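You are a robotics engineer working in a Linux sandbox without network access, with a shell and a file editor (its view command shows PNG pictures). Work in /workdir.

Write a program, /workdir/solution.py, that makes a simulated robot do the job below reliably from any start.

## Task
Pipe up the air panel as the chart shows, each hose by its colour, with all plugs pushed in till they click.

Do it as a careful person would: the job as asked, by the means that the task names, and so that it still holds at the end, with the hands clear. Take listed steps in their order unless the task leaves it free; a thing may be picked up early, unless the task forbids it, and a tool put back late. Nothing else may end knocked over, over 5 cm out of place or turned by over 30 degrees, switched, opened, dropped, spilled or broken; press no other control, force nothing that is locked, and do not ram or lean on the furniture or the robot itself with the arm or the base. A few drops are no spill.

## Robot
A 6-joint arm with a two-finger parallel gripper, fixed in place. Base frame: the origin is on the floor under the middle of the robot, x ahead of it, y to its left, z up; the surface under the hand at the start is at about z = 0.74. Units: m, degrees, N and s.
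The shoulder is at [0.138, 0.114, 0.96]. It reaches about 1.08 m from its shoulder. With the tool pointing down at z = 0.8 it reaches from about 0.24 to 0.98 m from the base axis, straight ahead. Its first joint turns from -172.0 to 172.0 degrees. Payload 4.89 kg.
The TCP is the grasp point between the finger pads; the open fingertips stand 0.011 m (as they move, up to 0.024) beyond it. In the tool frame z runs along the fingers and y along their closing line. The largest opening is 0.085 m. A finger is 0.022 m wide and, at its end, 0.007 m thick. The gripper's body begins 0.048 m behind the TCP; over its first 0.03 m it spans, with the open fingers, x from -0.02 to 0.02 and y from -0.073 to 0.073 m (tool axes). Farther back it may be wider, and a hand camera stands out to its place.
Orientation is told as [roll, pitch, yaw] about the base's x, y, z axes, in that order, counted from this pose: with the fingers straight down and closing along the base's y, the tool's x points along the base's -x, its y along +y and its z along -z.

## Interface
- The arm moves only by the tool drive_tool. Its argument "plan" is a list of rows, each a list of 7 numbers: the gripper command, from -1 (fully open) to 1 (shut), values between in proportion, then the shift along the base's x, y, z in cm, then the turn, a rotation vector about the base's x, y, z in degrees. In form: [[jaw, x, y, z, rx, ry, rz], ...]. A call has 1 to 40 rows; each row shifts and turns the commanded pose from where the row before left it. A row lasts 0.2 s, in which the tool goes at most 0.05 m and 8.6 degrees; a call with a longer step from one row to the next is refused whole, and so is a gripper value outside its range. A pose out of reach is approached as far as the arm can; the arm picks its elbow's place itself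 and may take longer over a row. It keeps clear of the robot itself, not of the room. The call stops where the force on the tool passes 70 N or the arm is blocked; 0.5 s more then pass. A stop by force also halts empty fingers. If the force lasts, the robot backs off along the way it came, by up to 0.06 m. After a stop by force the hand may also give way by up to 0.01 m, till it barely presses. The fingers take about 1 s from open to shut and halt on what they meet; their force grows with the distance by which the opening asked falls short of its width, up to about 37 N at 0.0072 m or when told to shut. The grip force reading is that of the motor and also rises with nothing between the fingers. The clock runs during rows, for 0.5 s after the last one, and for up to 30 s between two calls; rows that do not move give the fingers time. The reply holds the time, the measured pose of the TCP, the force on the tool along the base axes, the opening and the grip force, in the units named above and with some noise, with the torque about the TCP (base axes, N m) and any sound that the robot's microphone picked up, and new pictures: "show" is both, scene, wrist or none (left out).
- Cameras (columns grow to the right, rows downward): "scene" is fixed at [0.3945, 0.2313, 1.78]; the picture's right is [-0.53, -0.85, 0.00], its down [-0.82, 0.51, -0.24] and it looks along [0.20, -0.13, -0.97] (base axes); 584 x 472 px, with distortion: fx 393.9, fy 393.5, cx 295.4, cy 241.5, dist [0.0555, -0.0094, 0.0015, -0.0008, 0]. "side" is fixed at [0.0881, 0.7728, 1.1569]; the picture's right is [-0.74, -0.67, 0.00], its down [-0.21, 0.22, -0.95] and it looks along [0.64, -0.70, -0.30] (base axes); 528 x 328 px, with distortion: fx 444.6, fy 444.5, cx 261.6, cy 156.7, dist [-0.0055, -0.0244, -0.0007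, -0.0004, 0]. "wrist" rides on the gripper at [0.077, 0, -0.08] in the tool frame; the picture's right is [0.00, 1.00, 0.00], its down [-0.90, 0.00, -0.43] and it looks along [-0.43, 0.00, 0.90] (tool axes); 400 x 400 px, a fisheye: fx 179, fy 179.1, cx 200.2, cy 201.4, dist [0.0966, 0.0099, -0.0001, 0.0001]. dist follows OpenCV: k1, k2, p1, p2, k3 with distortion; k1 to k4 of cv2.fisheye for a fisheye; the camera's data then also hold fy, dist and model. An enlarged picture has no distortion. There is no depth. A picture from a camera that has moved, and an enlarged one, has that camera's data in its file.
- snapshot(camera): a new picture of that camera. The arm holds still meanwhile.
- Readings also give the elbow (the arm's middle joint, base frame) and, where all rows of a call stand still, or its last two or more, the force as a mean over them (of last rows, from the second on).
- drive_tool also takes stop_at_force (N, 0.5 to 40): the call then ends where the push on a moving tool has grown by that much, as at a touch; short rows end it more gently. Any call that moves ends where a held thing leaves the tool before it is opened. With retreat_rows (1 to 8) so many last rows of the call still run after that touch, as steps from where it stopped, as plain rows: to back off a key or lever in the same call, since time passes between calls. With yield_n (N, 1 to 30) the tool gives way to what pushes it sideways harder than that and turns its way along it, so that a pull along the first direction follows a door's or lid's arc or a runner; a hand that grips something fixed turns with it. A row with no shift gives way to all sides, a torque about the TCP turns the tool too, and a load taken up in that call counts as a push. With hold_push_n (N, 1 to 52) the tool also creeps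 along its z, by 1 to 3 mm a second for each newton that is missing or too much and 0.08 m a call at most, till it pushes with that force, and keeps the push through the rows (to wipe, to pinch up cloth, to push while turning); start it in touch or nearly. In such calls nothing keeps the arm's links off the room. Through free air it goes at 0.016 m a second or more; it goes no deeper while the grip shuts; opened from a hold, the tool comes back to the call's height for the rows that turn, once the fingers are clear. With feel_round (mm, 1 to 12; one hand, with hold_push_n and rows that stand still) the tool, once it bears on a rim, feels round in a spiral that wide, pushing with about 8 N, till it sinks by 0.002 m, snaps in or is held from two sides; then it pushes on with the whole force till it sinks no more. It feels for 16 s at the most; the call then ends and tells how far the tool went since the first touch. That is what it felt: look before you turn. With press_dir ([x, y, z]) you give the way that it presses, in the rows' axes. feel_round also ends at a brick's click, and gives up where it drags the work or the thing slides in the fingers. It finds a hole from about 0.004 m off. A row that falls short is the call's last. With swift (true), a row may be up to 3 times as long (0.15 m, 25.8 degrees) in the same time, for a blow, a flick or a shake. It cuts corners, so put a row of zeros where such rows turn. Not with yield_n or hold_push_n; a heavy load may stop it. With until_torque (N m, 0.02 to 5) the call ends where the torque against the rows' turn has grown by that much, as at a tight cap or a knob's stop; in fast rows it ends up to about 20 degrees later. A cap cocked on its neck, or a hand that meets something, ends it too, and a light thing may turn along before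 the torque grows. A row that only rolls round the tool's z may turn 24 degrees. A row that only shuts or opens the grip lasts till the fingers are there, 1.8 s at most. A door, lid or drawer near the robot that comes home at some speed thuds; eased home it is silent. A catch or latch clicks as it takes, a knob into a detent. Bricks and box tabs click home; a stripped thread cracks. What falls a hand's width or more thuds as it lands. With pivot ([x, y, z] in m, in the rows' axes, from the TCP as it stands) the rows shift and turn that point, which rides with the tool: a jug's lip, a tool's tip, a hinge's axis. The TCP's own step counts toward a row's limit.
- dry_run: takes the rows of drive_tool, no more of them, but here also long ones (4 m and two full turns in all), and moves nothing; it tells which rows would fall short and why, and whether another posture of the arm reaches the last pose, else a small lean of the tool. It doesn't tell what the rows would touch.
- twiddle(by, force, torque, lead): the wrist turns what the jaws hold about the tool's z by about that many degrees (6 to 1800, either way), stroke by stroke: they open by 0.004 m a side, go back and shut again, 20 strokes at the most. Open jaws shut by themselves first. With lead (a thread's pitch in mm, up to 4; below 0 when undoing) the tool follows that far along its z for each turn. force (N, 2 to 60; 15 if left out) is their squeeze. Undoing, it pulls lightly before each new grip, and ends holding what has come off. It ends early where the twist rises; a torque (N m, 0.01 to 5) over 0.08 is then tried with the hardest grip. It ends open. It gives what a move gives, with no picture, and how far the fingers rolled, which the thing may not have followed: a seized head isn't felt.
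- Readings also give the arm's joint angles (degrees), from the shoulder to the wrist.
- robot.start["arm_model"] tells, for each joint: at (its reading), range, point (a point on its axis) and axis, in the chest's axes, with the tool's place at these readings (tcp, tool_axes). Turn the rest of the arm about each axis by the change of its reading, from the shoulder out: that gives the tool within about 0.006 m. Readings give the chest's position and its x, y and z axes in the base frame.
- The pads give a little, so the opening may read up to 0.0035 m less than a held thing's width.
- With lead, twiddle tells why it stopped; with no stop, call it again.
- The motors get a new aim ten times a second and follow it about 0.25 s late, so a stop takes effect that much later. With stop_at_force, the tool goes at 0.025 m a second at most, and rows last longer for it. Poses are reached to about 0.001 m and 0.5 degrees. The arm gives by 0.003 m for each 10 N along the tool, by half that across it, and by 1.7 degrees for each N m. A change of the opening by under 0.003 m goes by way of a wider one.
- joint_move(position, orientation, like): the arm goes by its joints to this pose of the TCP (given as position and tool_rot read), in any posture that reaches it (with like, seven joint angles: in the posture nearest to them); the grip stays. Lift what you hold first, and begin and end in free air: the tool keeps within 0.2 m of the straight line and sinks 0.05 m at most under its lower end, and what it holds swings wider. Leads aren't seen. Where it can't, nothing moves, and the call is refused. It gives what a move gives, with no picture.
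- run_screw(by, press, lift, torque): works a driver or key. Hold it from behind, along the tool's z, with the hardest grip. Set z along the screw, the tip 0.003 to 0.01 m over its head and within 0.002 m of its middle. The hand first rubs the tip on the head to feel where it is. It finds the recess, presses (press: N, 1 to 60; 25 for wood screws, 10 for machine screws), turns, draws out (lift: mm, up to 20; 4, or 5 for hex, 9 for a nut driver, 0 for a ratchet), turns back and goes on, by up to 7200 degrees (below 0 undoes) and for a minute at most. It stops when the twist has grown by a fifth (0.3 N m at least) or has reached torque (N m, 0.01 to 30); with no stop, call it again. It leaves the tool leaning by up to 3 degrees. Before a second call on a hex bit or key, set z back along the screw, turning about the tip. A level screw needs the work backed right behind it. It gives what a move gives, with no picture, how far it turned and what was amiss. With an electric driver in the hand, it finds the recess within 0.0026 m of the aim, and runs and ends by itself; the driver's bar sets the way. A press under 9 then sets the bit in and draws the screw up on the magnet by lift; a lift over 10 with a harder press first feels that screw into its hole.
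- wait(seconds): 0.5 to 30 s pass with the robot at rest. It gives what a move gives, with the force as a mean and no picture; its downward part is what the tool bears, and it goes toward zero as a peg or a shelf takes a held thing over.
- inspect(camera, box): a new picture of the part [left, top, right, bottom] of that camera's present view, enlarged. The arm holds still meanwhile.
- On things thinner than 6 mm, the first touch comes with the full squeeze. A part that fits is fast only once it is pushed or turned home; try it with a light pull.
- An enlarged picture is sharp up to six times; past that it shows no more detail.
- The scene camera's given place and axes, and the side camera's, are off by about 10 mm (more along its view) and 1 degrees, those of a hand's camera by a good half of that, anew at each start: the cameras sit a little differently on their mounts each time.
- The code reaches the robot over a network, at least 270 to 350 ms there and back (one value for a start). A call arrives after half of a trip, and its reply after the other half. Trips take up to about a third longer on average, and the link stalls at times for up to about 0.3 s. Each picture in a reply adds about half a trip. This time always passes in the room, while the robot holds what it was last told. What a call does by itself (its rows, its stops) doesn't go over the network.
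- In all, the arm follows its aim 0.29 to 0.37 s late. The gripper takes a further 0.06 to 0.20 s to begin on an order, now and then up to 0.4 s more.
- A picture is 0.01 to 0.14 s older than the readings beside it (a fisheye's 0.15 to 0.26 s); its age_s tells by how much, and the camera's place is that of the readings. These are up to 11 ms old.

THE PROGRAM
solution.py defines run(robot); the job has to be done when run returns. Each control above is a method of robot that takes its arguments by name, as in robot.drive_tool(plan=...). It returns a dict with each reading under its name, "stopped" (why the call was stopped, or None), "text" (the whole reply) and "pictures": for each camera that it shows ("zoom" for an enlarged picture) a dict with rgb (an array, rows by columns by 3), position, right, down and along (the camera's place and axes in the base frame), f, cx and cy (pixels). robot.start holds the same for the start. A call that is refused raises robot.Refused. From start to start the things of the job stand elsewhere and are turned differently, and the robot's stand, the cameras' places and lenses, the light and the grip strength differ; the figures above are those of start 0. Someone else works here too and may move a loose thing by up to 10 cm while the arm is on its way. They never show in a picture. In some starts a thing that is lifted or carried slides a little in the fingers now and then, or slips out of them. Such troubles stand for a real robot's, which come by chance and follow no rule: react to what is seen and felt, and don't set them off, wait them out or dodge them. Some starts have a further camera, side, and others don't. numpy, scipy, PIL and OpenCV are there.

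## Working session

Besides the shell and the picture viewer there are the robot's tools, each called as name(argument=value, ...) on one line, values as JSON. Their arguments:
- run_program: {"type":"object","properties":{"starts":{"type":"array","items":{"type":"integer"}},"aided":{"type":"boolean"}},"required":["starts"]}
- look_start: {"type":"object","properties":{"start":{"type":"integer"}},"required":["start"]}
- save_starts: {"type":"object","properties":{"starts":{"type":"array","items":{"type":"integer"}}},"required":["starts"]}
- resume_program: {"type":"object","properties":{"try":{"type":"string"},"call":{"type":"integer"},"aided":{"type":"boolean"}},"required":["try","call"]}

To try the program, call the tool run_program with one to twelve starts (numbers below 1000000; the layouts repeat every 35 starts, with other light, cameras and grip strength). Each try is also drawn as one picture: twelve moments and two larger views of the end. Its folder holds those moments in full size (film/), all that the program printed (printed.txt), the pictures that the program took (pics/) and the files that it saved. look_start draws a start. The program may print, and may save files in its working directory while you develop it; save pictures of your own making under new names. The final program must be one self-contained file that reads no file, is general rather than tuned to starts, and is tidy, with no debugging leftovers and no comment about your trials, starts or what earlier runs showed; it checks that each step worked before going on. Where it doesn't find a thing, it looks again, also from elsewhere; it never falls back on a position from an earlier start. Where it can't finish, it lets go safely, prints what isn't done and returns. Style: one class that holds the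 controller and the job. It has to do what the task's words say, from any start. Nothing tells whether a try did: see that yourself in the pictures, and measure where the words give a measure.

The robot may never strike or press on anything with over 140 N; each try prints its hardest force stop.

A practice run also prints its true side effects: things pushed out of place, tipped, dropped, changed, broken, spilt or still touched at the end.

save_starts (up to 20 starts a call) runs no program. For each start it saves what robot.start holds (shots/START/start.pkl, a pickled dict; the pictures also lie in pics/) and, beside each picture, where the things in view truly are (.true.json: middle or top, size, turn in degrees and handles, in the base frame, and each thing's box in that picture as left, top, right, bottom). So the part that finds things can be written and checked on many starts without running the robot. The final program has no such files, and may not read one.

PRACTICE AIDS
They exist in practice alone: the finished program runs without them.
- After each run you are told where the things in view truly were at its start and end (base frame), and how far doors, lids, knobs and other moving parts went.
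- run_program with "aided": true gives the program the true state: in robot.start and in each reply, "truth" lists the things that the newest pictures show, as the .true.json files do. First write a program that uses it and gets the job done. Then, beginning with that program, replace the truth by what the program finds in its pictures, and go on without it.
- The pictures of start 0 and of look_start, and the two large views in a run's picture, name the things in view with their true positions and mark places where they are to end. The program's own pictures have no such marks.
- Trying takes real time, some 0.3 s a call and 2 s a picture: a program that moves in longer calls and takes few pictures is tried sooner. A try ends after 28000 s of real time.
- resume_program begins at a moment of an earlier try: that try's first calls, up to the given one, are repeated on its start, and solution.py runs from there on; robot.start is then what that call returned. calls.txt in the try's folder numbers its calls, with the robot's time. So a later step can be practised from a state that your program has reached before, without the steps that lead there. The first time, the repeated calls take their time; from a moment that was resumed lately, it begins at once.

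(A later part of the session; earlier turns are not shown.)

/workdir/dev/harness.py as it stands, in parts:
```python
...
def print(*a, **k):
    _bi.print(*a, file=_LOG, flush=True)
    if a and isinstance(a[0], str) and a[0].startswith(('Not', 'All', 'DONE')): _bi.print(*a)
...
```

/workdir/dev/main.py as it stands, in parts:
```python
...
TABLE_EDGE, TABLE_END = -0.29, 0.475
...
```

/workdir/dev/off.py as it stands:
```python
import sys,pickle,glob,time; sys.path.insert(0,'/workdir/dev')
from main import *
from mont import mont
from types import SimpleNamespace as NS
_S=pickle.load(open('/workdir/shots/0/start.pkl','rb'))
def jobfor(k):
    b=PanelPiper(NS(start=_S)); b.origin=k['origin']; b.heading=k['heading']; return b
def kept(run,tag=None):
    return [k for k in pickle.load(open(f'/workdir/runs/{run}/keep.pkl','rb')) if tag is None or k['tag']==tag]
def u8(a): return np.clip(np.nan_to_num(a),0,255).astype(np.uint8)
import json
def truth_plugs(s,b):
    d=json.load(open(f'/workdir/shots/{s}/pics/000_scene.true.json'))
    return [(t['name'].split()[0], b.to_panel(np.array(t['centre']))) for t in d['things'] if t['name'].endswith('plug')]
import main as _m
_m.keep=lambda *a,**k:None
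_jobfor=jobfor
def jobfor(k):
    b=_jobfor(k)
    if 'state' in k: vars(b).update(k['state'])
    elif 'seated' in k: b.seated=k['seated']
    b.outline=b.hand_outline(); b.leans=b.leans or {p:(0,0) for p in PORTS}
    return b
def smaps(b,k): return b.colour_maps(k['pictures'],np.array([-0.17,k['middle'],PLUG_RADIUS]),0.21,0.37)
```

run_program(starts=[436,437,438,439,440,441,442,443,444,445,446,447])

```text
start 436: the program ran to its end; ended at 641 s after 257 calls; force stops 0; side effects: none; picture: runs/039_start436/film.png
truly, at the start (base frame, m): black air hose middle [0.599, 0.507, 0.742]; black hose plug middle [0.581, 0.37, 0.747], turned 12.0 degrees; black hose plug middle [0.637, 0.374, 0.747], turned 14.0 degrees; black air hose middle [0.785, 0.514, 0.742]; black hose plug middle [0.704, 0.405, 0.747], turned -28.0 degrees; black hose plug middle [0.752, 0.377, 0.747], turned -25.0 degrees; blue air hose middle [0.671, -0.106, 0.743]; blue hose plug middle [0.609, 0.022, 0.747], turned 169.0 degrees; blue hose plug middle [0.673, 0.03, 0.747], turned 9.0 degrees; white air hose middle [0.692, 0.191, 0.743]; white hose plug middle [0.635, 0.257, 0.747], turned -37.0 degrees; white hose plug middle [0.687, 0.278, 0.747], turned -107.0 degrees; blue air hose middle [0.674, -0.016, 0.744]; blue hose plug middle [0.689, 0.123, 0.747], turned 162.0 degrees; blue hose plug middle [0.739, 0.104, 0.747], turned 159.0 degrees; red air hose middle [0.763, 0.341, 0.746]
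truly, at the end (base frame, m): black air hose middle [0.72, 0.406, 0.761]; black hose plug middle [0.824, 0.241, 0.78], turned -86.0 degrees; black hose plug middle [0.824, 0.57, 0.78], turned -88.0 degrees; black air hose middle [0.7, 0.385, 0.756]; black hose plug middle [0.824, 0.283, 0.78], turned -91.0 degrees; black hose plug middle [0.824, 0.495, 0.78], turned -91.0 degrees; blue air hose middle [0.723, 0.026, 0.763]; blue hose plug middle [0.824, 0.199, 0.78], turned 84.0 degrees; blue hose plug middle [0.824, -0.145, 0.78], turned 153.0 degrees; white air hose middle [0.746, 0.095, 0.766]; white hose plug middle [0.824, 0.157, 0.78], turned 91.0 degrees; white hose plug middle [0.824, 0.035, 0.78], turned -94.0 degrees; blue air hose middle [0.695, 0.025, 0.756]; blue hose plug middle [0.824, 0.115, 0.78], turned -93.0 degrees; blue hose plug middle [0.824, -0.04, 0.78], turned 92.0 degrees; red air hose middle [0.769, 0.363, 0.757]
All hoses are plugged in.

start 437: the program ran to its end; ended at 668 s after 263 calls; force stops 0; side effects: none; picture: runs/039_start437/film.png
truly, at the start (base frame, m): black air hose middle [0.655, 0.643, 0.742]; black hose plug middle [0.593, 0.52, 0.747], turned -8.0 degrees; black hose plug middle [0.647, 0.505, 0.747], turned -6.0 degrees; black air hose middle [0.782, 0.62, 0.742]; black hose plug middle [0.701, 0.508, 0.747], turned -17.0 degrees; black hose plug middle [0.752, 0.485, 0.747], turned -15.0 degrees; blue air hose middle [0.693, 0.043, 0.742]; blue hose plug middle [0.706, 0.16, 0.747], turned -158.0 degrees; blue hose plug middle [0.761, 0.168, 0.747], turned -162.0 degrees; white air hose middle [0.661, 0.295, 0.743]; white hose plug middle [0.598, 0.356, 0.747], turned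 -26.0 degrees; white hose plug middle [0.648, 0.382, 0.747], turned -92.0 degrees; blue air hose middle [0.788, -0.085, 0.742]; blue hose plug middle [0.718, 0.032, 0.747], turned -128.0 degrees; blue hose plug middle [0.769, 0.055, 0.747], turned -152.0 degrees; red air hose middle [0.756, 0.385, 0.746]
truly, at the end (base frame, m): black air hose middle [0.72, 0.457, 0.761]; black hose plug middle [0.824, 0.291, 0.78], turned -80.0 degrees; black hose plug middle [0.824, 0.62, 0.78], turned -91.0 degrees; black air hose middle [0.699, 0.442, 0.756]; black hose plug middle [0.824, 0.333, 0.78], turned -90.0 degrees; black hose plug middle [0.824, 0.545, 0.78], turned -90.0 degrees; blue air hose middle [0.73, 0.084, 0.759]; blue hose plug middle [0.824, 0.249, 0.78], turned -90.0 degrees; blue hose plug middle [0.824, -0.095, 0.78], turned 107.0 degrees; white air hose middle [0.746, 0.144, 0.769]; white hose plug middle [0.824, 0.207, 0.78], turned 91.0 degrees; white hose plug middle [0.824, 0.085, 0.779], turned -124.0 degrees; blue air hose middle [0.707, 0.094, 0.756]; blue hose plug middle [0.824, 0.01, 0.78], turned 99.0 degrees; blue hose plug middle [0.824, 0.164, 0.78], turned -95.0 degrees; red air hose middle [0.768, 0.412, 0.758]
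All hoses are plugged in.

start 438: the program ran to its end; ended at 605 s after 249 calls; force stops 0; side effects: none; picture: runs/039_start438/film.png
truly, at the start (base frame, m): black air hose middle [0.67, 0.728, 0.743]; black hose plug middle [0.68, 0.59, 0.747], turned 28.0 degrees; black hose plug middle [0.733, 0.606, 0.747], turned -120.0 degrees; black air hose middle [0.728, 0.582, 0.742]; black hose plug middle [0.642, 0.473, 0.747], turned -14.0 degrees; black hose plug middle [0.692, 0.448, 0.747], turned -7.0 degrees; blue air hose middle [0.526, 0.071, 0.742]; blue hose plug middle [0.548, 0.208, 0.747], turned 162.0 degrees; blue hose plug middle [0.6, 0.188, 0.747], turned 171.0 degrees; white air hose middle [0.589, 0.231, 0.743]; white hose plug middle [0.554, 0.297, 0.747], turned -26.0 degrees; white hose plug middle [0.61, 0.295, 0.747], turned -162.0 degrees; blue air hose middle [0.755, -0.055, 0.742]; blue hose plug middle [0.695, 0.058, 0.747], turned -138.0 degrees; blue hose plug middle [0.743, 0.087, 0.747], turned -141.0 degrees; red air hose middle [0.716, 0.438, 0.746]
truly, at the end (base frame, m): black air hose middle [0.649, 0.491, 0.758]; black hose plug middle [0.774, 0.383, 0.78], turned -89.0 degrees; black hose plug middle [0.774, 0.595, 0.78], turned -83.0 degrees; black air hose middle [0.716, 0.528, 0.762]; black hose plug middle [0.774, 0.341, 0.78], turned -89.0 degrees; black hose plug middle [0.774, 0.67, 0.78], turned -90.0 degrees; blue air hose middle [0.673, 0.127, 0.764]; blue hose plug middle [0.774, 0.299, 0.78], turned 90.0 degrees; blue hose plug middle [0.774, -0.045, 0.78], turned -114.0 degrees; white air hose middle [0.709, 0.198, 0.77]; white hose plug middle [0.774, 0.257, 0.78],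 turned -78.0 degrees; white hose plug middle [0.774, 0.135, 0.78], turned -85.0 degrees; blue air hose middle [0.645, 0.151, 0.757]; blue hose plug middle [0.774, 0.215, 0.78], turned 87.0 degrees; blue hose plug middle [0.774, 0.06, 0.78], turned -90.0 degrees; red air hose middle [0.719, 0.463, 0.757]
All hoses are plugged in.

start 439: the program ran to its end; ended at 572 s after 229 calls; force stops 0; side effects: none; picture: runs/039_start439/film.png
truly, at the start (base frame, m): black air hose middle [0.497, 0.673, 0.742]; black hose plug middle [0.516, 0.536, 0.747], turned 26.0 degrees; black hose plug middle [0.569, 0.555, 0.747], turned 27.0 degrees; black air hose middle [0.552, 0.638, 0.743]; black hose plug middle [0.55, 0.523, 0.747], turned 31.0 degrees; black hose plug middle [0.617, 0.496, 0.747], turned 13.0 degrees; blue air hose middle [0.588, -0.083, 0.742]; blue hose plug middle [0.507, 0.048, 0.747], turned 22.0 degrees; blue hose plug middle [0.574, 0.036, 0.747], turned 29.0 degrees; white air hose middle [0.522, 0.288, 0.743]; white hose plug middle [0.477, 0.363, 0.747], turned -41.0 degrees; white hose plug middle [0.532, 0.374, 0.747], turned -107.0 degrees; blue air hose middle [0.659, 0.025, 0.742]; blue hose plug middle [0.615, 0.156, 0.747], turned 1.0 degrees; blue hose plug middle [0.67, 0.165, 0.747], turned -173.0 degrees; red air hose middle [0.698, 0.405, 0.748]
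truly, at the end (base frame, m): black air hose middle [0.619, 0.507, 0.763]; black hose plug middle [0.724, 0.341, 0.78], turned 93.0 degrees; black hose plug middle [0.724, 0.67, 0.78], turned -90.0 degrees; black air hose middle [0.601, 0.494, 0.757]; black hose plug middle [0.724, 0.383, 0.78], turned 91.0 degrees; black hose plug middle [0.724, 0.595, 0.78], turned 91.0 degrees; blue air hose middle [0.623, 0.127, 0.764]; blue hose plug middle [0.724, 0.299, 0.78], turned -73.0 degrees; blue hose plug middle [0.724, -0.045, 0.78], turned -92.0 degrees; white air hose middle [0.646, 0.195, 0.768]; white hose plug middle [0.724, 0.257, 0.78], turned 95.0 degrees; white hose plug middle [0.724, 0.135, 0.78], turned -86.0 degrees; blue air hose middle [0.594, 0.137, 0.755]; blue hose plug middle [0.724, 0.215, 0.78], turned -173.0 degrees; blue hose plug middle [0.724, 0.06, 0.78], turned 92.0 degrees; red air hose middle [0.668, 0.456, 0.761]
All hoses are plugged in.

start 440: the program ran to its end; ended at 564 s after 231 calls; force stops 0; side effects: none; picture: runs/039_start440/film.png
truly, at the start (base frame, m): black air hose middle [0.697, 0.546, 0.742]; black hose plug middle [0.654, 0.414, 0.747], turned 2.0 degrees; black hose plug middle [0.71, 0.408, 0.747], turned 4.0 degrees; black air hose middle [0.777, 0.537, 0.742]; black hose plug middle [0.756, 0.4, 0.747], turned 10.0 degrees; black hose plug middle [0.812, 0.403, 0.747], turned 13.0 degrees; blue air hose middle [0.721, -0.066, 0.742]; blue hose plug middle [0.655, 0.054, 0.747], turned 12.0 degrees; blue hose plug middle [0.708, 0.073, 0.747], turned -13.0 degrees; white air hose middle [0.716, 0.234, 0.743]; white hose plug middle [0.695, 0.319, 0.747], turned -57.0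 degrees; white hose plug middle [0.75, 0.314, 0.747], turned -123.0 degrees; blue air hose middle [0.812, -0.1, 0.742]; blue hose plug middle [0.781, 0.036, 0.747], turned -173.0 degrees; blue hose plug middle [0.837, 0.035, 0.747], turned -173.0 degrees; red air hose middle [0.822, 0.335, 0.746]
truly, at the end (base frame, m): black air hose middle [0.77, 0.406, 0.76]; black hose plug middle [0.874, 0.241, 0.78], turned -99.0 degrees; black hose plug middle [0.874, 0.57, 0.78], turned -89.0 degrees; black air hose middle [0.75, 0.39, 0.756]; black hose plug middle [0.874, 0.283, 0.78], turned -92.0 degrees; black hose plug middle [0.874, 0.495, 0.78], turned -89.0 degrees; blue air hose middle [0.774, 0.026, 0.762]; blue hose plug middle [0.874, 0.199, 0.781], turned -10.0 degrees; blue hose plug middle [0.874, -0.145, 0.78], turned 94.0 degrees; white air hose middle [0.796, 0.096, 0.77]; white hose plug middle [0.874, 0.157, 0.78], turned -84.0 degrees; white hose plug middle [0.874, 0.035, 0.78], turned -92.0 degrees; blue air hose middle [0.744, 0.036, 0.755]; blue hose plug middle [0.874, 0.115, 0.78], turned -104.0 degrees; blue hose plug middle [0.874, -0.04, 0.78], turned -95.0 degrees; red air hose middle [0.819, 0.364, 0.756]
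All hoses are plugged in.

start 441: the program ran to its end; ended at 574 s after 227 calls; force stops 0; side effects: none; picture: runs/039_start441/film.png
truly, at the start (base frame, m): black air hose middle [0.578, 0.536, 0.742]; black hose plug middle [0.507, 0.418, 0.747], turned 154.0 degrees; black hose plug middle [0.56, 0.4, 0.747], turned -6.0 degrees; black air hose middle [0.613, 0.572, 0.745]; black hose plug middle [0.618, 0.428, 0.747], turned 8.0 degrees; black hose plug middle [0.666, 0.452, 0.747], turned 122.0 degrees; blue air hose middle [0.535, -0.121, 0.742]; blue hose plug middle [0.487, 0.009, 0.747], turned -161.0 degrees; blue hose plug middle [0.542, 0.017, 0.747], turned -162.0 degrees; white air hose middle [0.511, 0.199, 0.743]; white hose plug middle [0.509, 0.286, 0.747], turned -70.0 degrees; white hose plug middle [0.562, 0.269, 0.747], turned -136.0 degrees; blue air hose middle [0.694, -0.019, 0.742]; blue hose plug middle [0.62, 0.088, 0.747], turned -137.0 degrees; blue hose plug middle [0.666, 0.12, 0.747], turned -139.0 degrees; red air hose middle [0.68, 0.318, 0.746]
truly, at the end (base frame, m): black air hose middle [0.62, 0.405, 0.76]; black hose plug middle [0.724, 0.241, 0.78], turned -143.0 degrees; black hose plug middle [0.724, 0.57, 0.78], turned 88.0 degrees; black air hose middle [0.599, 0.388, 0.756]; black hose plug middle [0.724, 0.283, 0.78], turned -92.0 degrees; black hose plug middle [0.724, 0.495, 0.78], turned 160.0 degrees; blue air hose middle [0.623, 0.029, 0.762]; blue hose plug middle [0.724, 0.199, 0.78], turned -117.0 degrees; blue hose plug middle [0.724, -0.145, 0.78], turned 92.0 degrees; white air hose middle [0.646, 0.095, 0.769]; white hose plug middle [0.724, 0.157, 0.78],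 turned 93.0 degrees; white hose plug middle [0.724, 0.035, 0.78], turned -92.0 degrees; blue air hose middle [0.595, 0.051, 0.756]; blue hose plug middle [0.724, 0.115, 0.78], turned 58.0 degrees; blue hose plug middle [0.724, -0.04, 0.78], turned -85.0 degrees; red air hose middle [0.668, 0.361, 0.759]
All hoses are plugged in.

start 442: the program ran to its end; ended at 541 s after 217 calls; force stops 0; side effects: none; picture: runs/039_start442/film.png
truly, at the start (base frame, m): black air hose middle [0.607, 0.515, 0.743]; black hose plug middle [0.579, 0.378, 0.747], turned 14.0 degrees; black hose plug middle [0.639, 0.38, 0.748], turned -102.0 degrees; black air hose middle [0.657, 0.414, 0.742]; black hose plug middle [0.577, 0.3, 0.747], turned -7.0 degrees; black hose plug middle [0.63, 0.279, 0.747], turned 18.0 degrees; blue air hose middle [0.546, -0.157, 0.742]; blue hose plug middle [0.508, -0.023, 0.747], turned -165.0 degrees; blue hose plug middle [0.564, -0.019, 0.747], turned -166.0 degrees; white air hose middle [0.59, 0.126, 0.743]; white hose plug middle [0.564, 0.209, 0.747], turned -50.0 degrees; white hose plug middle [0.62, 0.208, 0.747], turned -91.0 degrees; blue air hose middle [0.665, -0.213, 0.742]; blue hose plug middle [0.589, -0.097, 0.747], turned -148.0 degrees; blue hose plug middle [0.641, -0.076, 0.747], turned -149.0 degrees; red air hose middle [0.671, 0.218, 0.747]
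truly, at the end (base frame, m): black air hose middle [0.605, 0.312, 0.756]; black hose plug middle [0.724, 0.183, 0.78], turned -91.0 degrees; black hose plug middle [0.724, 0.395, 0.78], turned 81.0 degrees; black air hose middle [0.62, 0.305, 0.761]; black hose plug middle [0.724, 0.141, 0.78], turned -8.0 degrees; black hose plug middle [0.724, 0.47, 0.78], turned -38.0 degrees; blue air hose middle [0.623, -0.074, 0.765]; blue hose plug middle [0.724, 0.099, 0.78], turned 83.0 degrees; blue hose plug middle [0.724, -0.245, 0.78], turned 87.0 degrees; white air hose middle [0.646, -0.005, 0.767]; white hose plug middle [0.724, 0.057, 0.78], turned 87.0 degrees; white hose plug middle [0.724, -0.065, 0.78], turned -90.0 degrees; blue air hose middle [0.594, -0.064, 0.757]; blue hose plug middle [0.724, 0.015, 0.78], turned -117.0 degrees; blue hose plug middle [0.724, -0.14, 0.78], turned -106.0 degrees; red air hose middle [0.674, 0.253, 0.763]
All hoses are plugged in.

start 443: the program ran to its end; ended at 696 s after 293 calls; force stops 0; side effects: none; picture: runs/039_start443/film.png
truly, at the start (base frame, m): black air hose middle [0.718, 0.627, 0.742]; black hose plug middle [0.611, 0.54, 0.747], turned -32.0 degrees; black hose plug middle [0.654, 0.504, 0.747], turned -29.0 degrees; black air hose middle [0.685, 0.556, 0.745]; black hose plug middle [0.635, 0.429, 0.747], turned -3.0 degrees; black hose plug middle [0.69, 0.419, 0.747], turned -6.0 degrees; blue air hose middle [0.685, -0.089, 0.744]; blue hose plug middle [0.599, 0.017, 0.747], turned 24.0 degrees; blue hose plug middle [0.645, 0.045, 0.747], turned 23.0 degrees; white air hose middle [0.62, 0.189, 0.743]; white hose plug middle [0.578, 0.266, 0.747], turned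 -42.0 degrees; white hose plug middle [0.633, 0.276, 0.747], turned -108.0 degrees; blue air hose middle [0.678, -0.09, 0.744]; blue hose plug middle [0.725, 0.042, 0.747], turned 126.0 degrees; blue hose plug middle [0.765, 0.015, 0.747], turned 147.0 degrees; red air hose middle [0.763, 0.378, 0.746]
truly, at the end (base frame, m): black air hose middle [0.72, 0.457, 0.761]; black hose plug middle [0.824, 0.291, 0.78], turned -81.0 degrees; black hose plug middle [0.824, 0.62, 0.78], turned -90.0 degrees; black air hose middle [0.706, 0.44, 0.756]; black hose plug middle [0.824, 0.333, 0.78], turned -92.0 degrees; black hose plug middle [0.824, 0.545, 0.779], turned -108.0 degrees; blue air hose middle [0.726, 0.079, 0.761]; blue hose plug middle [0.824, 0.249, 0.78], turned -89.0 degrees; blue hose plug middle [0.824, -0.095, 0.78], turned -92.0 degrees; white air hose middle [0.747, 0.146, 0.765]; white hose plug middle [0.824, 0.207, 0.78], turned 90.0 degrees; white hose plug middle [0.824, 0.085, 0.78], turned -92.0 degrees; blue air hose middle [0.707, 0.084, 0.756]; blue hose plug middle [0.824, 0.01, 0.78], turned -97.0 degrees; blue hose plug middle [0.824, 0.165, 0.78], turned -125.0 degrees; red air hose middle [0.768, 0.412, 0.759]
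All hoses are plugged in.

start 444: the program ran to its end; ended at 524 s after 217 calls; force stops 0; side effects: none; picture: runs/039_start444/film.png
truly, at the start (base frame, m): black air hose middle [0.675, 0.609, 0.742]; black hose plug middle [0.676, 0.471, 0.747], turned 16.0 degrees; black hose plug middle [0.73, 0.482, 0.747], turned 29.0 degrees; black air hose middle [0.699, 0.474, 0.744]; black hose plug middle [0.641, 0.35, 0.747], turned -9.0 degrees; black hose plug middle [0.696, 0.337, 0.747], turned -8.0 degrees; blue air hose middle [0.602, -0.107, 0.742]; blue hose plug middle [0.608, 0.032, 0.747], turned 177.0 degrees; blue hose plug middle [0.662, 0.018, 0.747], turned 176.0 degrees; white air hose middle [0.658, 0.13, 0.743]; white hose plug middle [0.639, 0.211, 0.747], turned -40.0 degrees; white hose plug middle [0.695, 0.212, 0.747], turned -158.0 degrees; blue air hose middle [0.696, -0.054, 0.742]; blue hose plug middle [0.682, 0.088, 0.747], turned -143.0 degrees; blue hose plug middle [0.736, 0.073, 0.747], turned 170.0 degrees; red air hose middle [0.788, 0.317, 0.746]
truly, at the end (base frame, m): black air hose middle [0.709, 0.394, 0.773]; black hose plug middle [0.824, 0.283, 0.78], turned -95.0 degrees; black hose plug middle [0.824, 0.495, 0.78], turned -94.0 degrees; black air hose middle [0.717, 0.404, 0.785]; black hose plug middle [0.824, 0.241, 0.78], turned -93.0 degrees; black hose plug middle [0.824, 0.57, 0.78], turned -92.0 degrees; blue air hose middle [0.723, 0.026, 0.765]; blue hose plug middle [0.824, 0.199, 0.78], turned 91.0 degrees; blue hose plug middle [0.824, -0.145, 0.78], turned 83.0 degrees; white air hose middle [0.747, 0.101, 0.767]; white hose plug middle [0.824, 0.157, 0.78],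 turned 90.0 degrees; white hose plug middle [0.824, 0.035, 0.78], turned -75.0 degrees; blue air hose middle [0.695, 0.024, 0.758]; blue hose plug middle [0.824, 0.115, 0.78], turned -83.0 degrees; blue hose plug middle [0.824, -0.04, 0.78], turned 98.0 degrees; red air hose middle [0.769, 0.36, 0.76]
All hoses are plugged in.

start 445: the program ran to its end; ended at 550 s after 229 calls; force stops 0; side effects: none; picture: runs/039_start445/film.png
truly, at the start (base frame, m): black air hose middle [0.626, 0.589, 0.742]; black hose plug middle [0.564, 0.466, 0.747], turned -4.0 degrees; black hose plug middle [0.618, 0.451, 0.747], turned -2.0 degrees; black air hose middle [0.638, 0.49, 0.743]; black hose plug middle [0.637, 0.352, 0.747], turned 18.0 degrees; black hose plug middle [0.691, 0.366, 0.747], turned 27.0 degrees; blue air hose middle [0.615, -0.165, 0.742]; blue hose plug middle [0.629, -0.027, 0.747], turned 176.0 degrees; blue hose plug middle [0.683, -0.044, 0.747], turned 172.0 degrees; white air hose middle [0.678, 0.199, 0.743]; white hose plug middle [0.673, 0.286, 0.747], turned -57.0 degrees; white hose plug middle [0.727, 0.271, 0.747], turned -32.0 degrees; blue air hose middle [0.723, -0.01, 0.742]; blue hose plug middle [0.643, 0.103, 0.747], turned -143.0 degrees; blue hose plug middle [0.695, 0.126, 0.747], turned -147.0 degrees; red air hose middle [0.735, 0.321, 0.749]
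truly, at the end (base frame, m): black air hose middle [0.67, 0.406, 0.761]; black hose plug middle [0.774, 0.241, 0.78], turned 167.0 degrees; black hose plug middle [0.774, 0.57, 0.78], turned -87.0 degrees; black air hose middle [0.656, 0.39, 0.755]; black hose plug middle [0.774, 0.283, 0.78], turned -94.0 degrees; black hose plug middle [0.774, 0.495, 0.78], turned -95.0 degrees; blue air hose middle [0.647, 0.019, 0.756]; blue hose plug middle [0.774, 0.115, 0.78], turned 95.0 degrees; blue hose plug middle [0.774, -0.04, 0.78], turned 92.0 degrees; white air hose middle [0.696, 0.096, 0.769]; white hose plug middle [0.774, 0.157, 0.78], turned 89.0 degrees; white hose plug middle [0.774, 0.035, 0.78], turned 98.0 degrees; blue air hose middle [0.699, 0.024, 0.77]; blue hose plug middle [0.774, 0.199, 0.78], turned 92.0 degrees; blue hose plug middle [0.774, -0.145, 0.78], turned -68.0 degrees; red air hose middle [0.719, 0.361, 0.762]
All hoses are plugged in.

start 446: the program ran to its end; ended at 760 s after 321 calls; force stops 0; side effects: none; picture: runs/039_start446/film.png
truly, at the start (base frame, m): black air hose middle [0.69, 0.437, 0.742]; black hose plug middle [0.592, 0.34, 0.747], turned 11.0 degrees; black hose plug middle [0.638, 0.309, 0.747], turned -2.0 degrees; black air hose middle [0.733, 0.538, 0.744]; black hose plug middle [0.727, 0.4, 0.747], turned -17.0 degrees; black hose plug middle [0.78, 0.408, 0.747], turned 29.0 degrees; blue air hose middle [0.582, -0.11, 0.742]; blue hose plug middle [0.591, 0.029, 0.747], turned 169.0 degrees; blue hose plug middle [0.645, 0.014, 0.747], turned 177.0 degrees; white air hose middle [0.595, 0.099, 0.743]; white hose plug middle [0.586, 0.186, 0.747], turned -87.0 degrees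; white hose plug middle [0.64, 0.174, 0.747], turned -113.0 degrees; blue air hose middle [0.783, -0.2, 0.742]; blue hose plug middle [0.72, -0.077, 0.747], turned -154.0 degrees; blue hose plug middle [0.774, -0.062, 0.747], turned -155.0 degrees; red air hose middle [0.776, 0.281, 0.746]
truly, at the end (base frame, m): black air hose middle [0.746, 0.359, 0.763]; black hose plug middle [0.824, 0.191, 0.78], turned 98.0 degrees; black hose plug middle [0.824, 0.52, 0.78], turned -90.0 degrees; black air hose middle [0.702, 0.338, 0.755]; black hose plug middle [0.824, 0.233, 0.78], turned 76.0 degrees; black hose plug middle [0.824, 0.445, 0.779], turned 124.0 degrees; blue air hose middle [0.725, -0.024, 0.758]; blue hose plug middle [0.824, 0.149, 0.78], turned 92.0 degrees; blue hose plug middle [0.824, -0.195, 0.78], turned 92.0 degrees; white air hose middle [0.746, 0.045, 0.768]; white hose plug middle [0.824, 0.107, 0.78], turned 93.0 degrees; white hose plug middle [0.824, -0.015, 0.78], turned -78.0 degrees; blue air hose middle [0.693, -0.014, 0.759]; blue hose plug middle [0.824, 0.065, 0.78], turned 86.0 degrees; blue hose plug middle [0.824, -0.09, 0.78], turned 91.0 degrees; red air hose middle [0.769, 0.313, 0.757]
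All hoses are plugged in.

start 447: the program ran to its end; ended at 1349 s after 580 calls; force stops 0; side effects: none; picture: runs/039_start447/film.png
truly, at the start (base frame, m): black air hose middle [0.672, 0.455, 0.743]; black hose plug middle [0.614, 0.33, 0.747], turned 163.0 degrees; black hose plug middle [0.668, 0.317, 0.747], turned 166.0 degrees; black air hose middle [0.736, 0.542, 0.744]; black hose plug middle [0.75, 0.418, 0.747], turned 25.0 degrees; black hose plug middle [0.793, 0.407, 0.747], turned 16.0 degrees; blue air hose middle [0.544, -0.153, 0.731]; blue hose plug middle [0.583, -0.021, 0.747], turned 149.0 degrees; blue hose plug middle [0.632, -0.05, 0.747], turned 148.0 degrees; white air hose middle [0.687, 0.068, 0.743]; white hose plug middle [0.65, 0.147, 0.747], turned -60.0 degrees; white hose plug middle [0.706, 0.153, 0.747], turned -93.0 degrees; blue air hose middle [0.739, -0.075, 0.743]; blue hose plug middle [0.674, 0.048, 0.747], turned 148.0 degrees; blue hose plug middle [0.727, 0.064, 0.747], turned -136.0 degrees; red air hose middle [0.768, 0.29, 0.746]
truly, at the end (base frame, m): black air hose middle [0.722, 0.355, 0.758]; black hose plug middle [0.824, 0.191, 0.78], turned 154.0 degrees; black hose plug middle [0.824, 0.52, 0.78], turned -90.0 degrees; black air hose middle [0.721, 0.347, 0.759]; black hose plug middle [0.824, 0.445, 0.78], turned 91.0 degrees; black hose plug middle [0.824, 0.233, 0.78], turned 93.0 degrees; blue air hose middle [0.702, -0.022, 0.761]; blue hose plug middle [0.824, 0.065, 0.779], turned -92.0 degrees; blue hose plug middle [0.824, -0.09, 0.78], turned 91.0 degrees; white air hose middle [0.744, -0.007, 0.768]; white hose plug middle [0.771, 0.069, 0.751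], turned 88.0 degrees; white hose plug middle [0.823, -0.014, 0.779], turned -155.0 degrees; blue air hose middle [0.754, -0.009, 0.774]; blue hose plug middle [0.824, -0.195, 0.78], turned -101.0 degrees; blue hose plug middle [0.824, 0.149, 0.779], turned 108.0 degrees; red air hose middle [0.769, 0.314, 0.755]
Not done: the right hose is not fully home in 4, VAC.
```

```bash
cd /workdir; python3 dev/an.py 039; cd dev; python3 cr.py 039_start447 R 0 15
```

```text
039_start436 |IN tug2@20|IN|OUT|(black) tug2@64|P|UP|DOWN tug2@113|DOWN|VAC|4|5|3 tug2@191|3|1|2
039_start437 |IN|OUT|P tug4@52|P|UP|DOWN|5|VAC|4|3 tug8@165|3 clutter_0.22@179 stop@182|3 clutter_0.2@189|3 tug2@197|3|1|2
039_start438 |OUT stop@23|OUT clutter_0.37@30|P|(black) tug2@60 stop@65|IN clutter_0.09@74 stop@83 stop@87 stop@91|DOWN|VAC|4|(blue) tug2@151|UP|5|3|1|2
039_start439 |IN|OUT|P|UP|DOWN|5|VAC|4|3 tug2@151|3|1|(black) tug15@198|2
039_start440 |IN|OUT|P|UP|DOWN|5|VAC|4|3 tug16@151 stop@156|3|1|2 tug2@200|2
039_start441 |IN|OUT|(black) tug2@50|P|UP|DOWN|5|(blue) tug2@129|VAC|4|3|1|2
039_start442 |IN|OUT|P tug9@52|P|UP|DOWN|VAC|4|5|3|1|2
039_start443 |IN|OUT|P|DOWN|VAC|4|(blue) tug2@117|(blue) tug2@129|(blue) tug2@141|(blue) tug2@153|UP tug5@167|UP tug2@181|UP|5 tug2@211|5|3|1|2
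039_start444 |IN|OUT|P|UP|DOWN tug2@87|DOWN|VAC|4|5|3|1|2
039_start445 |IN|OUT|P|UP|(blue) tug2@85|DOWN|5|3 tug2@131|VAC|4|3|1|2
039_start446 |IN|OUT|P|DOWN|VAC|4|(blue) tug2@117|UP|5|3|1 tug7@182 stop@187 seat_gap_STOP_IN_1.0_0.0018@192|2 seat_gap_STOP_IN_1.0_0.0015@208|1 tug10@210 seat_gap_STOP_IN_1.0_0.0018@220|1 tug13@222 stop@229 seat_gap_STOP_IN_0.93_0.0023@235|1 tug2@235 stop@240 seat_gap_STOP_IN_1.0_0.0028@245|1 tug7@245 seat_gap_STOP_IN_0.96_0.0028@255|1 tug10@257 seat_gap_STOP_IN_1.0_0.0025@269|1 clutter_0.13@271 seat_gap_STOP_IN_1.0_0.002@280|1 stop@291 stop@295 stop@299 seat_gap_STOP_IN_1.0_0.0025@308 stop@313
039_start447 |IN|OUT|P|UP !thud@77|(blue) tug55@85 stop@90|(blue) tug52@97|DOWN clutter_0.21@111 stop@114|DOWN clutter_0.16@121 stop@124|DOWN clutter_0.2@131 stop@134|VAC|(blue) tug52@155|(blue) tug2@167|(blue) tug2@179|(blue) tug4@191|DOWN clutter_0.19@205|3 tug2@219|5|3|4 tug19@263|4 clutter_0.19@276 seat_gap_3_1.0_0.003@290 seat_lost_4_0.27_0.0@290 stop@295|4 tug5@300|4 tug7@305|1 tug2@312|1|2|4 tug11@359 stop@366|4 tug10@372 stop@379|4 unseen@387|4 tug17@390 stop@397|4 tug21@403 stop@410|4 tug4@416|4 tug7@421|4 tug17@429 !pop@436 seat_gap_LIFT_DOWN_0.97_0.0013@442 stop@447|4 tug17@452|4 tug36@457|4 tug16@471|4 tug2@478|4 tug23@490|4 tug9@495 stop@500|4 tug51@510|4 tug2@524 stop@529|4 tug37@536|4 tug53@543|4 tug50@548 seat_gap_VAC_0.65_0.0015@558|4 tug14@558 stop@563 seat_gap_VAC_0.73_0.0018@568|4 tug53@568 Not_done:_the_right_hose_is_not_fully_ho@580
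calib [2, 6, 3, 4, 4, 4, 4] 0.41 [ -4.9   1.6  -3.   -2.8   6.9 -18.5] [0.8374 0.2741 0.7401] -0.03
42
```

View /tmp/cr.png

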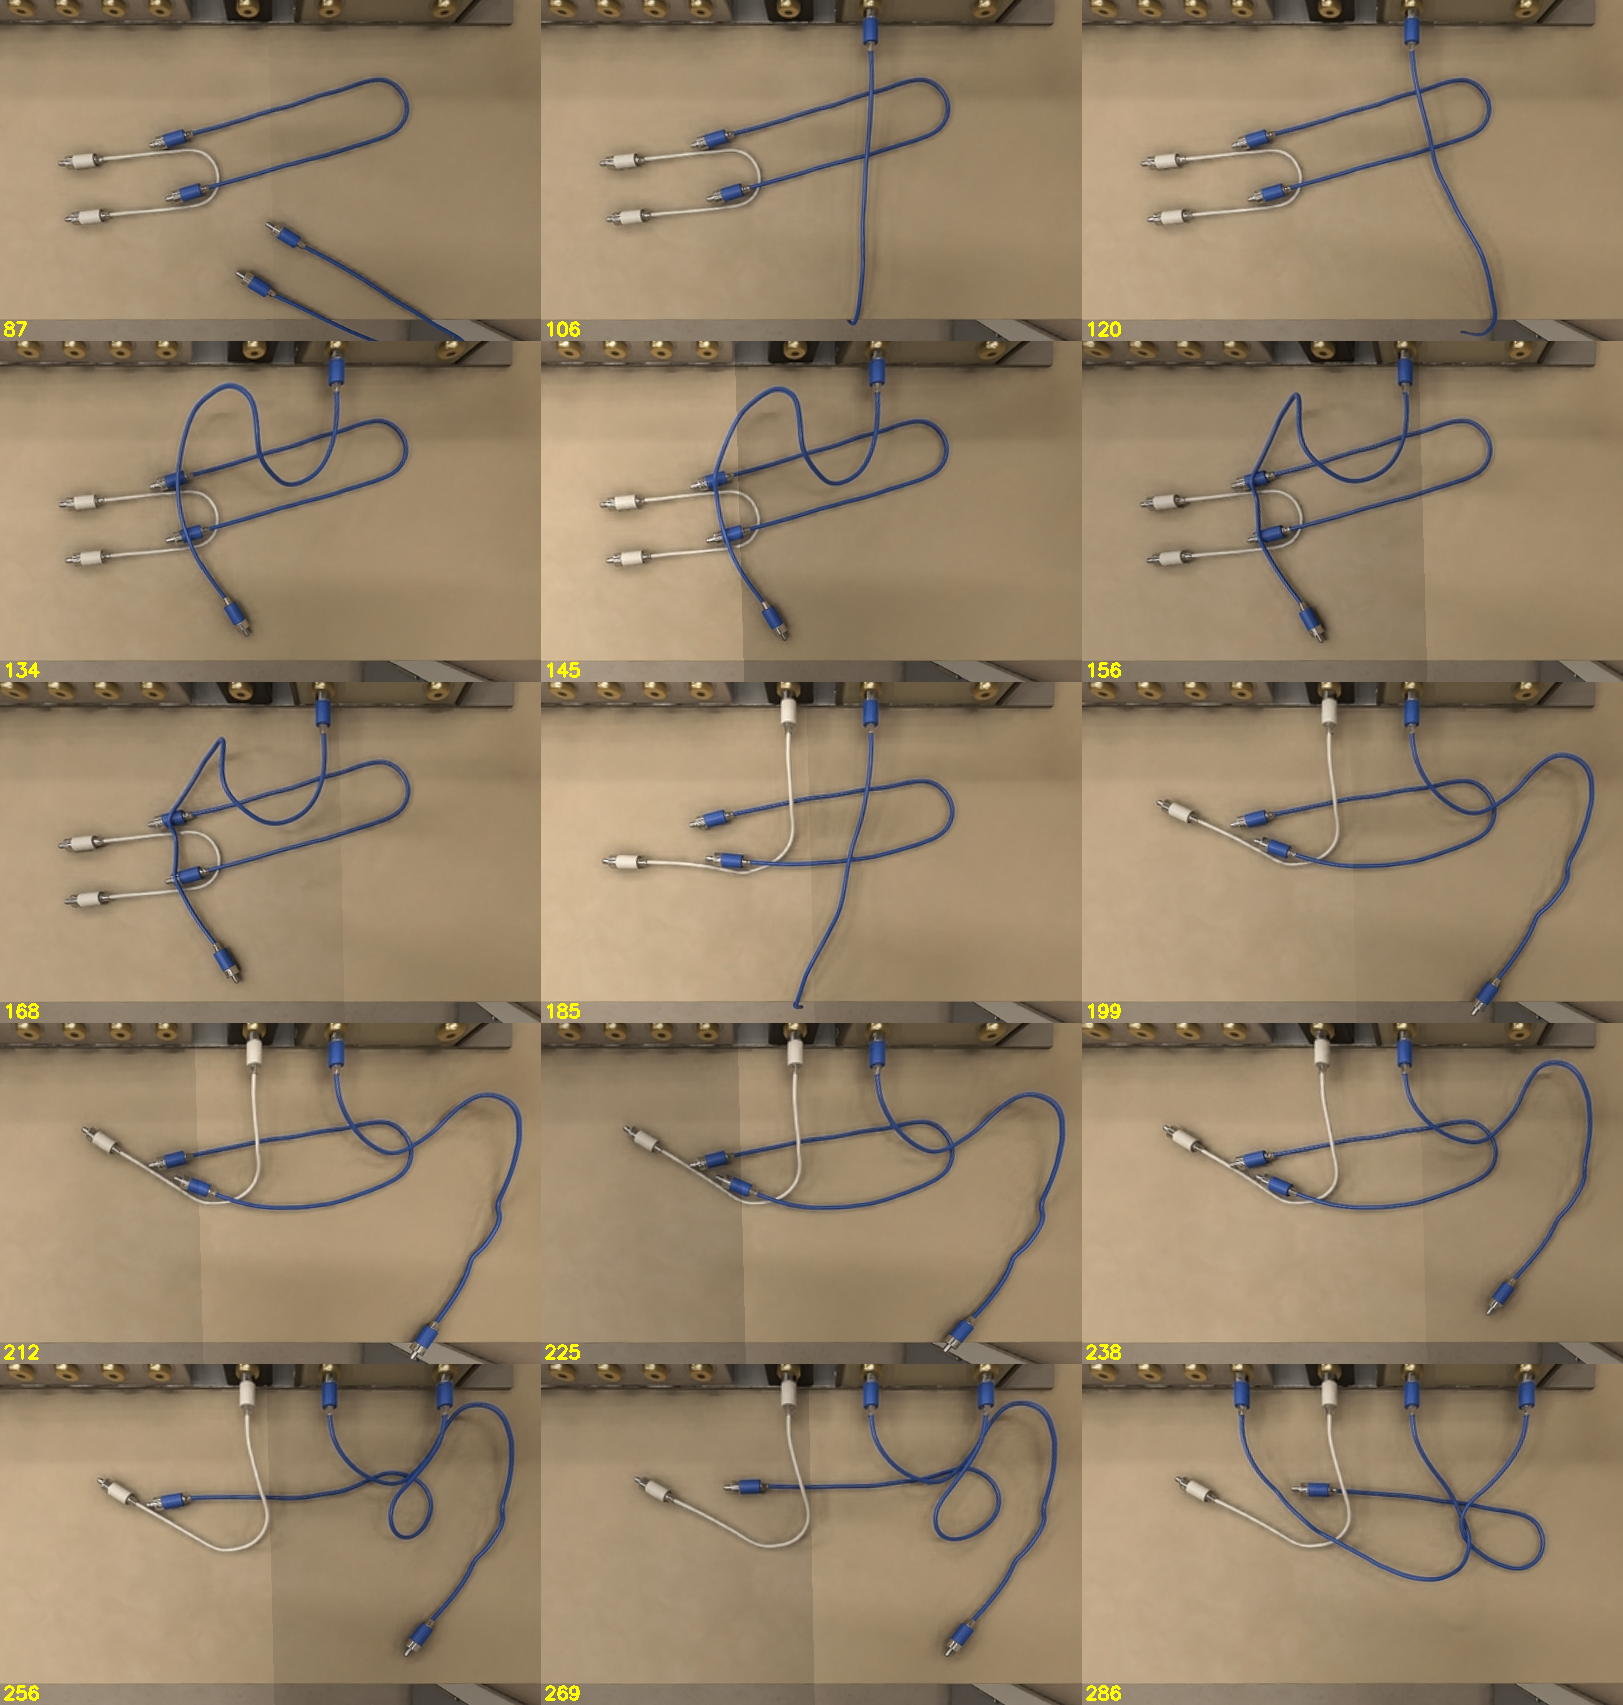

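```bash
cd /workdir; for f in $(grep -l thud runs/0[23]*/log.txt); do r=$(dirname $f); s=${r##*start}; echo -n "L$((s%35)) "; python3 dev/an.py $(basename $r) | head -1| cut -c1-230; done; echo; for r in runs/*_start{27,62,97,132,307}; do [ -f $r/log.txt ] && python3 dev/an.py $(basename $r) | head -1 | cut -c1-200; done; cd dev; python3 - <<'E'
from t63 import *
for r in R:
    for e in r['ends']:
        o=np.nonzero(e.way.points[:,0]<TABLE_EDGE)[0]
        if len(o) and o[0]<40 and e.anchor is None: print(r['run'][-3:],int(r['run'].split('start')[1])%35,r['n'],e.plug.colour,e.plug.centre[:2].round(3),round(e.plug.heading),o[0],len(o),end=' | ')
E
python3 cr.py 039_start447 R 15 24
```

```text
L21 020_start21 |IN|OUT|(black) tug2@52|P|UP|DOWN|4|5|VAC|3 tug2@165|3|1|2 stop@223 stop@226 stop@229 put_back@230 !thud@233|2
L27 034_start307 |UP !thud@28|(blue) tug54@39|(blue) tug52@51|VAC|(blue) tug53@82|(blue) tug54@94|DOWN clutter_0.13@108 stop@111|DOWN stop@121|4|(blue) tug2@154|3|(blue) tug2@182|5 seat_PHASE2@213 seat_untangle_VAC@216 !pop@221 put_ba
L30 034_start310 |(white) tug2@20|UP|(blue) tug2@51|VAC|DOWN tug22@84|DOWN clutter_0.5@96 stop@99|4|5|3 stop@159 seat_PHASE2@171 seat_untangle_VAC@174 !pop@179 put_back@179 stop@180 !pop@187|4 tug6@199 stop@206 !pop, pop, thud@209 sea
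L27 034_start62 |UP|VAC|DOWN|4|3|5 seat_PHASE2@131 seat_untangle_VAC@134 !pop@139 put_back@139 !pop@147|4 unseen@159|4 clutter_0.13@164 stop@173 stop@177 stop@181 stop@185 stop@189 put_back@191 !thud@195|4 tug5@197 stop@204 !pop@206 s
L27 039_start447 |IN|OUT|P|UP !thud@77|(blue) tug55@85 stop@90|(blue) tug52@97|DOWN clutter_0.21@111 stop@114|DOWN clutter_0.16@121 stop@124|DOWN clutter_0.2@131 stop@134|VAC|(blue) tug52@155|(blue) tug2@167|(blue) tug2@179|(blue) tug

009_start27 
034_start27 |UP tug2@22|UP|VAC|DOWN|(blue) tug4@91 stop@96|4|5 tug6@124 stop@129|3|5 tug25@150|5 clutter_0.38@164 stop@170 put_back@170 seat_gap_3_0.83_0.0018@176 stop@181|5 clutter_0.23@188 seat_gap_
021_start62 |IN|OUT|P|UP|(blue) tug2@87|DOWN tug2@101|DOWN|VAC|4|3 tug5@163 stop@168|3 tug8@175|5|3|1|2
022_start62 |IN|OUT|P|UP|(blue) tug2@87 stop@92|DOWN clutter_0.19@101|5|3 clutter_0.21@133|VAC|4 stop@174 stop@177 stop@180 put_back@181|4|1|2
034_start62 |UP|VAC|DOWN|4|3|5 seat_PHASE2@131 seat_untangle_VAC@134 !pop@139 put_back@139 !pop@147|4 unseen@159|4 clutter_0.13@164 stop@173 stop@177 stop@181 stop@185 stop@189 put_back@191 !thud@195|
027_start132 |IN|OUT|P|UP|DOWN tug2@89|DOWN|VAC|4|3 tug5@151|5|3|1|2
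034_start132 |UP tug2@22|UP|VAC|DOWN|(blue) tug2@91|4|5 tug5@124|5|3 tug2@154|3 clutter_0.12@166 seat_PHASE2@183 seat_untangle_VAC@186 !pop@191 put_back@191 !pop@199|4 unseen@211|4 clutter_0.23@216 se
033_start307 seat_lost_1_0.0_0.004@4 seat_gap_STOP_OUT_1.0_0.0055@4 seat_lost_2_0.0_0.0045@4 seat_lost_P_0.0_0.0058@4|P seat_lost_LIFT_UP_0.0_-0.0025@33 seat_lost_5_0.0_-0.0022@33 seat_lost_3_0.0_-0.0
034_start307 |UP !thud@28|(blue) tug54@39|(blue) tug52@51|VAC|(blue) tug53@82|(blue) tug54@94|DOWN clutter_0.13@108 stop@111|DOWN stop@121|4|(blue) tug2@154|3|(blue) tug2@182|5 seat_PHASE2@213 seat_un
106 1 71 blue [-0.242 -0.292] 58 20 101 | 106 1 87 blue [-0.242 -0.288] 52 0 93 | 106 1 87 blue [-0.209 -0.312] 44 26 93 | 106 1 101 blue [-0.171 -0.348] 46 37 79 | 106 1 101 blue [-0.257 -0.279] 58 0 79 | 109 4 71 blue [-0.232 -0.242] 66 30 29 | 109 4 85 blue [-0.232 -0.242] 66 31 31 | 109 4 101 blue [-0.232 -0.242] 66 32 28 | 113 8 71 blue [-0.223 -0.237] 62 34 25 | 118 13 20 black [-0.244  0.049] -64 0 66 | 118 13 27 black [-0.244  0.049] -62 0 64 | 123 18 93 blue [-0.241 -0.222] 74 30 28 | 132 27 71 blue [-0.208 -0.33 ] 58 35 79 | 132 27 71 blue [-0.256 -0.3  ] 60 14 106 | 133 28 71 white [-0.192 -0.135] 62 36 5 | 133 28 71 white [-0.242 -0.108] 60 23 5 | 133 28 87 white [-0.192 -0.135] 62 36 6 | 133 28 87 white [-0.242 -0.107] 60 21 6 | 133 28 103 white [-0.192 -0.135] 62 37 4 | 133 28 103 white [-0.242 -0.108] 60 22 4 | 133 28 119 white [-0.242 -0.108] 60 22 5 | 133 28 119 white [-0.192 -0.134] 60 37 5 | 136 31 97 blue [-0.25  -0.347] 74 31 25 | 137 32 20 black [-0.238  0.085] -76 37 17 | 137 32 36 black [-0.238  0.085] -76 38 17 | 141 1 71 blue [-0.242 -0.292] 60 20 89 | 141 1 87 blue [-0.245 -0.288] 52 0 88 | 141 1 87 blue [-0.207 -0.316] 44 25 88 | 141 1 101 blue [-0.181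 -0.352] 40 32 84 | 141 1 101 blue [-0.255 -0.284] 50 0 84 | 144 4 71 blue [-0.231 -0.242] 66 31 31 | 144 4 87 blue [-0.231 -0.242] 66 33 26 | 147 7 36 black [-0.26   0.067] -82 38 14 | 148 8 71 blue [-0.224 -0.238] 64 34 26 | 424 4 105 blue [-0.232 -0.242] 66 32 27 | 424 4 122 blue [-0.231 -0.242] 68 32 27 | 427 7 43 black [-0.259  0.068] -82 37 15 | 428 8 84 blue [-0.223 -0.238] 66 0 62 | 433 13 24 black [-0.244  0.048] -64 0 62 | 433 13 40 black [-0.245  0.048] -62 21 95 | 433 13 40 black [-0.194  0.073] -62 0 95 | 434 14 62 black [-0.23   0.165] -70 0 67 | 434 14 133 blue [-0.227 -0.342] 62 30 31 | calib [2, 6, 3, 4, 4, 4, 4] 0.41 [ -4.9   1.6  -3.   -2.8   6.9 -18.5] [0.8374 0.2741 0.7401] -0.03
42
```

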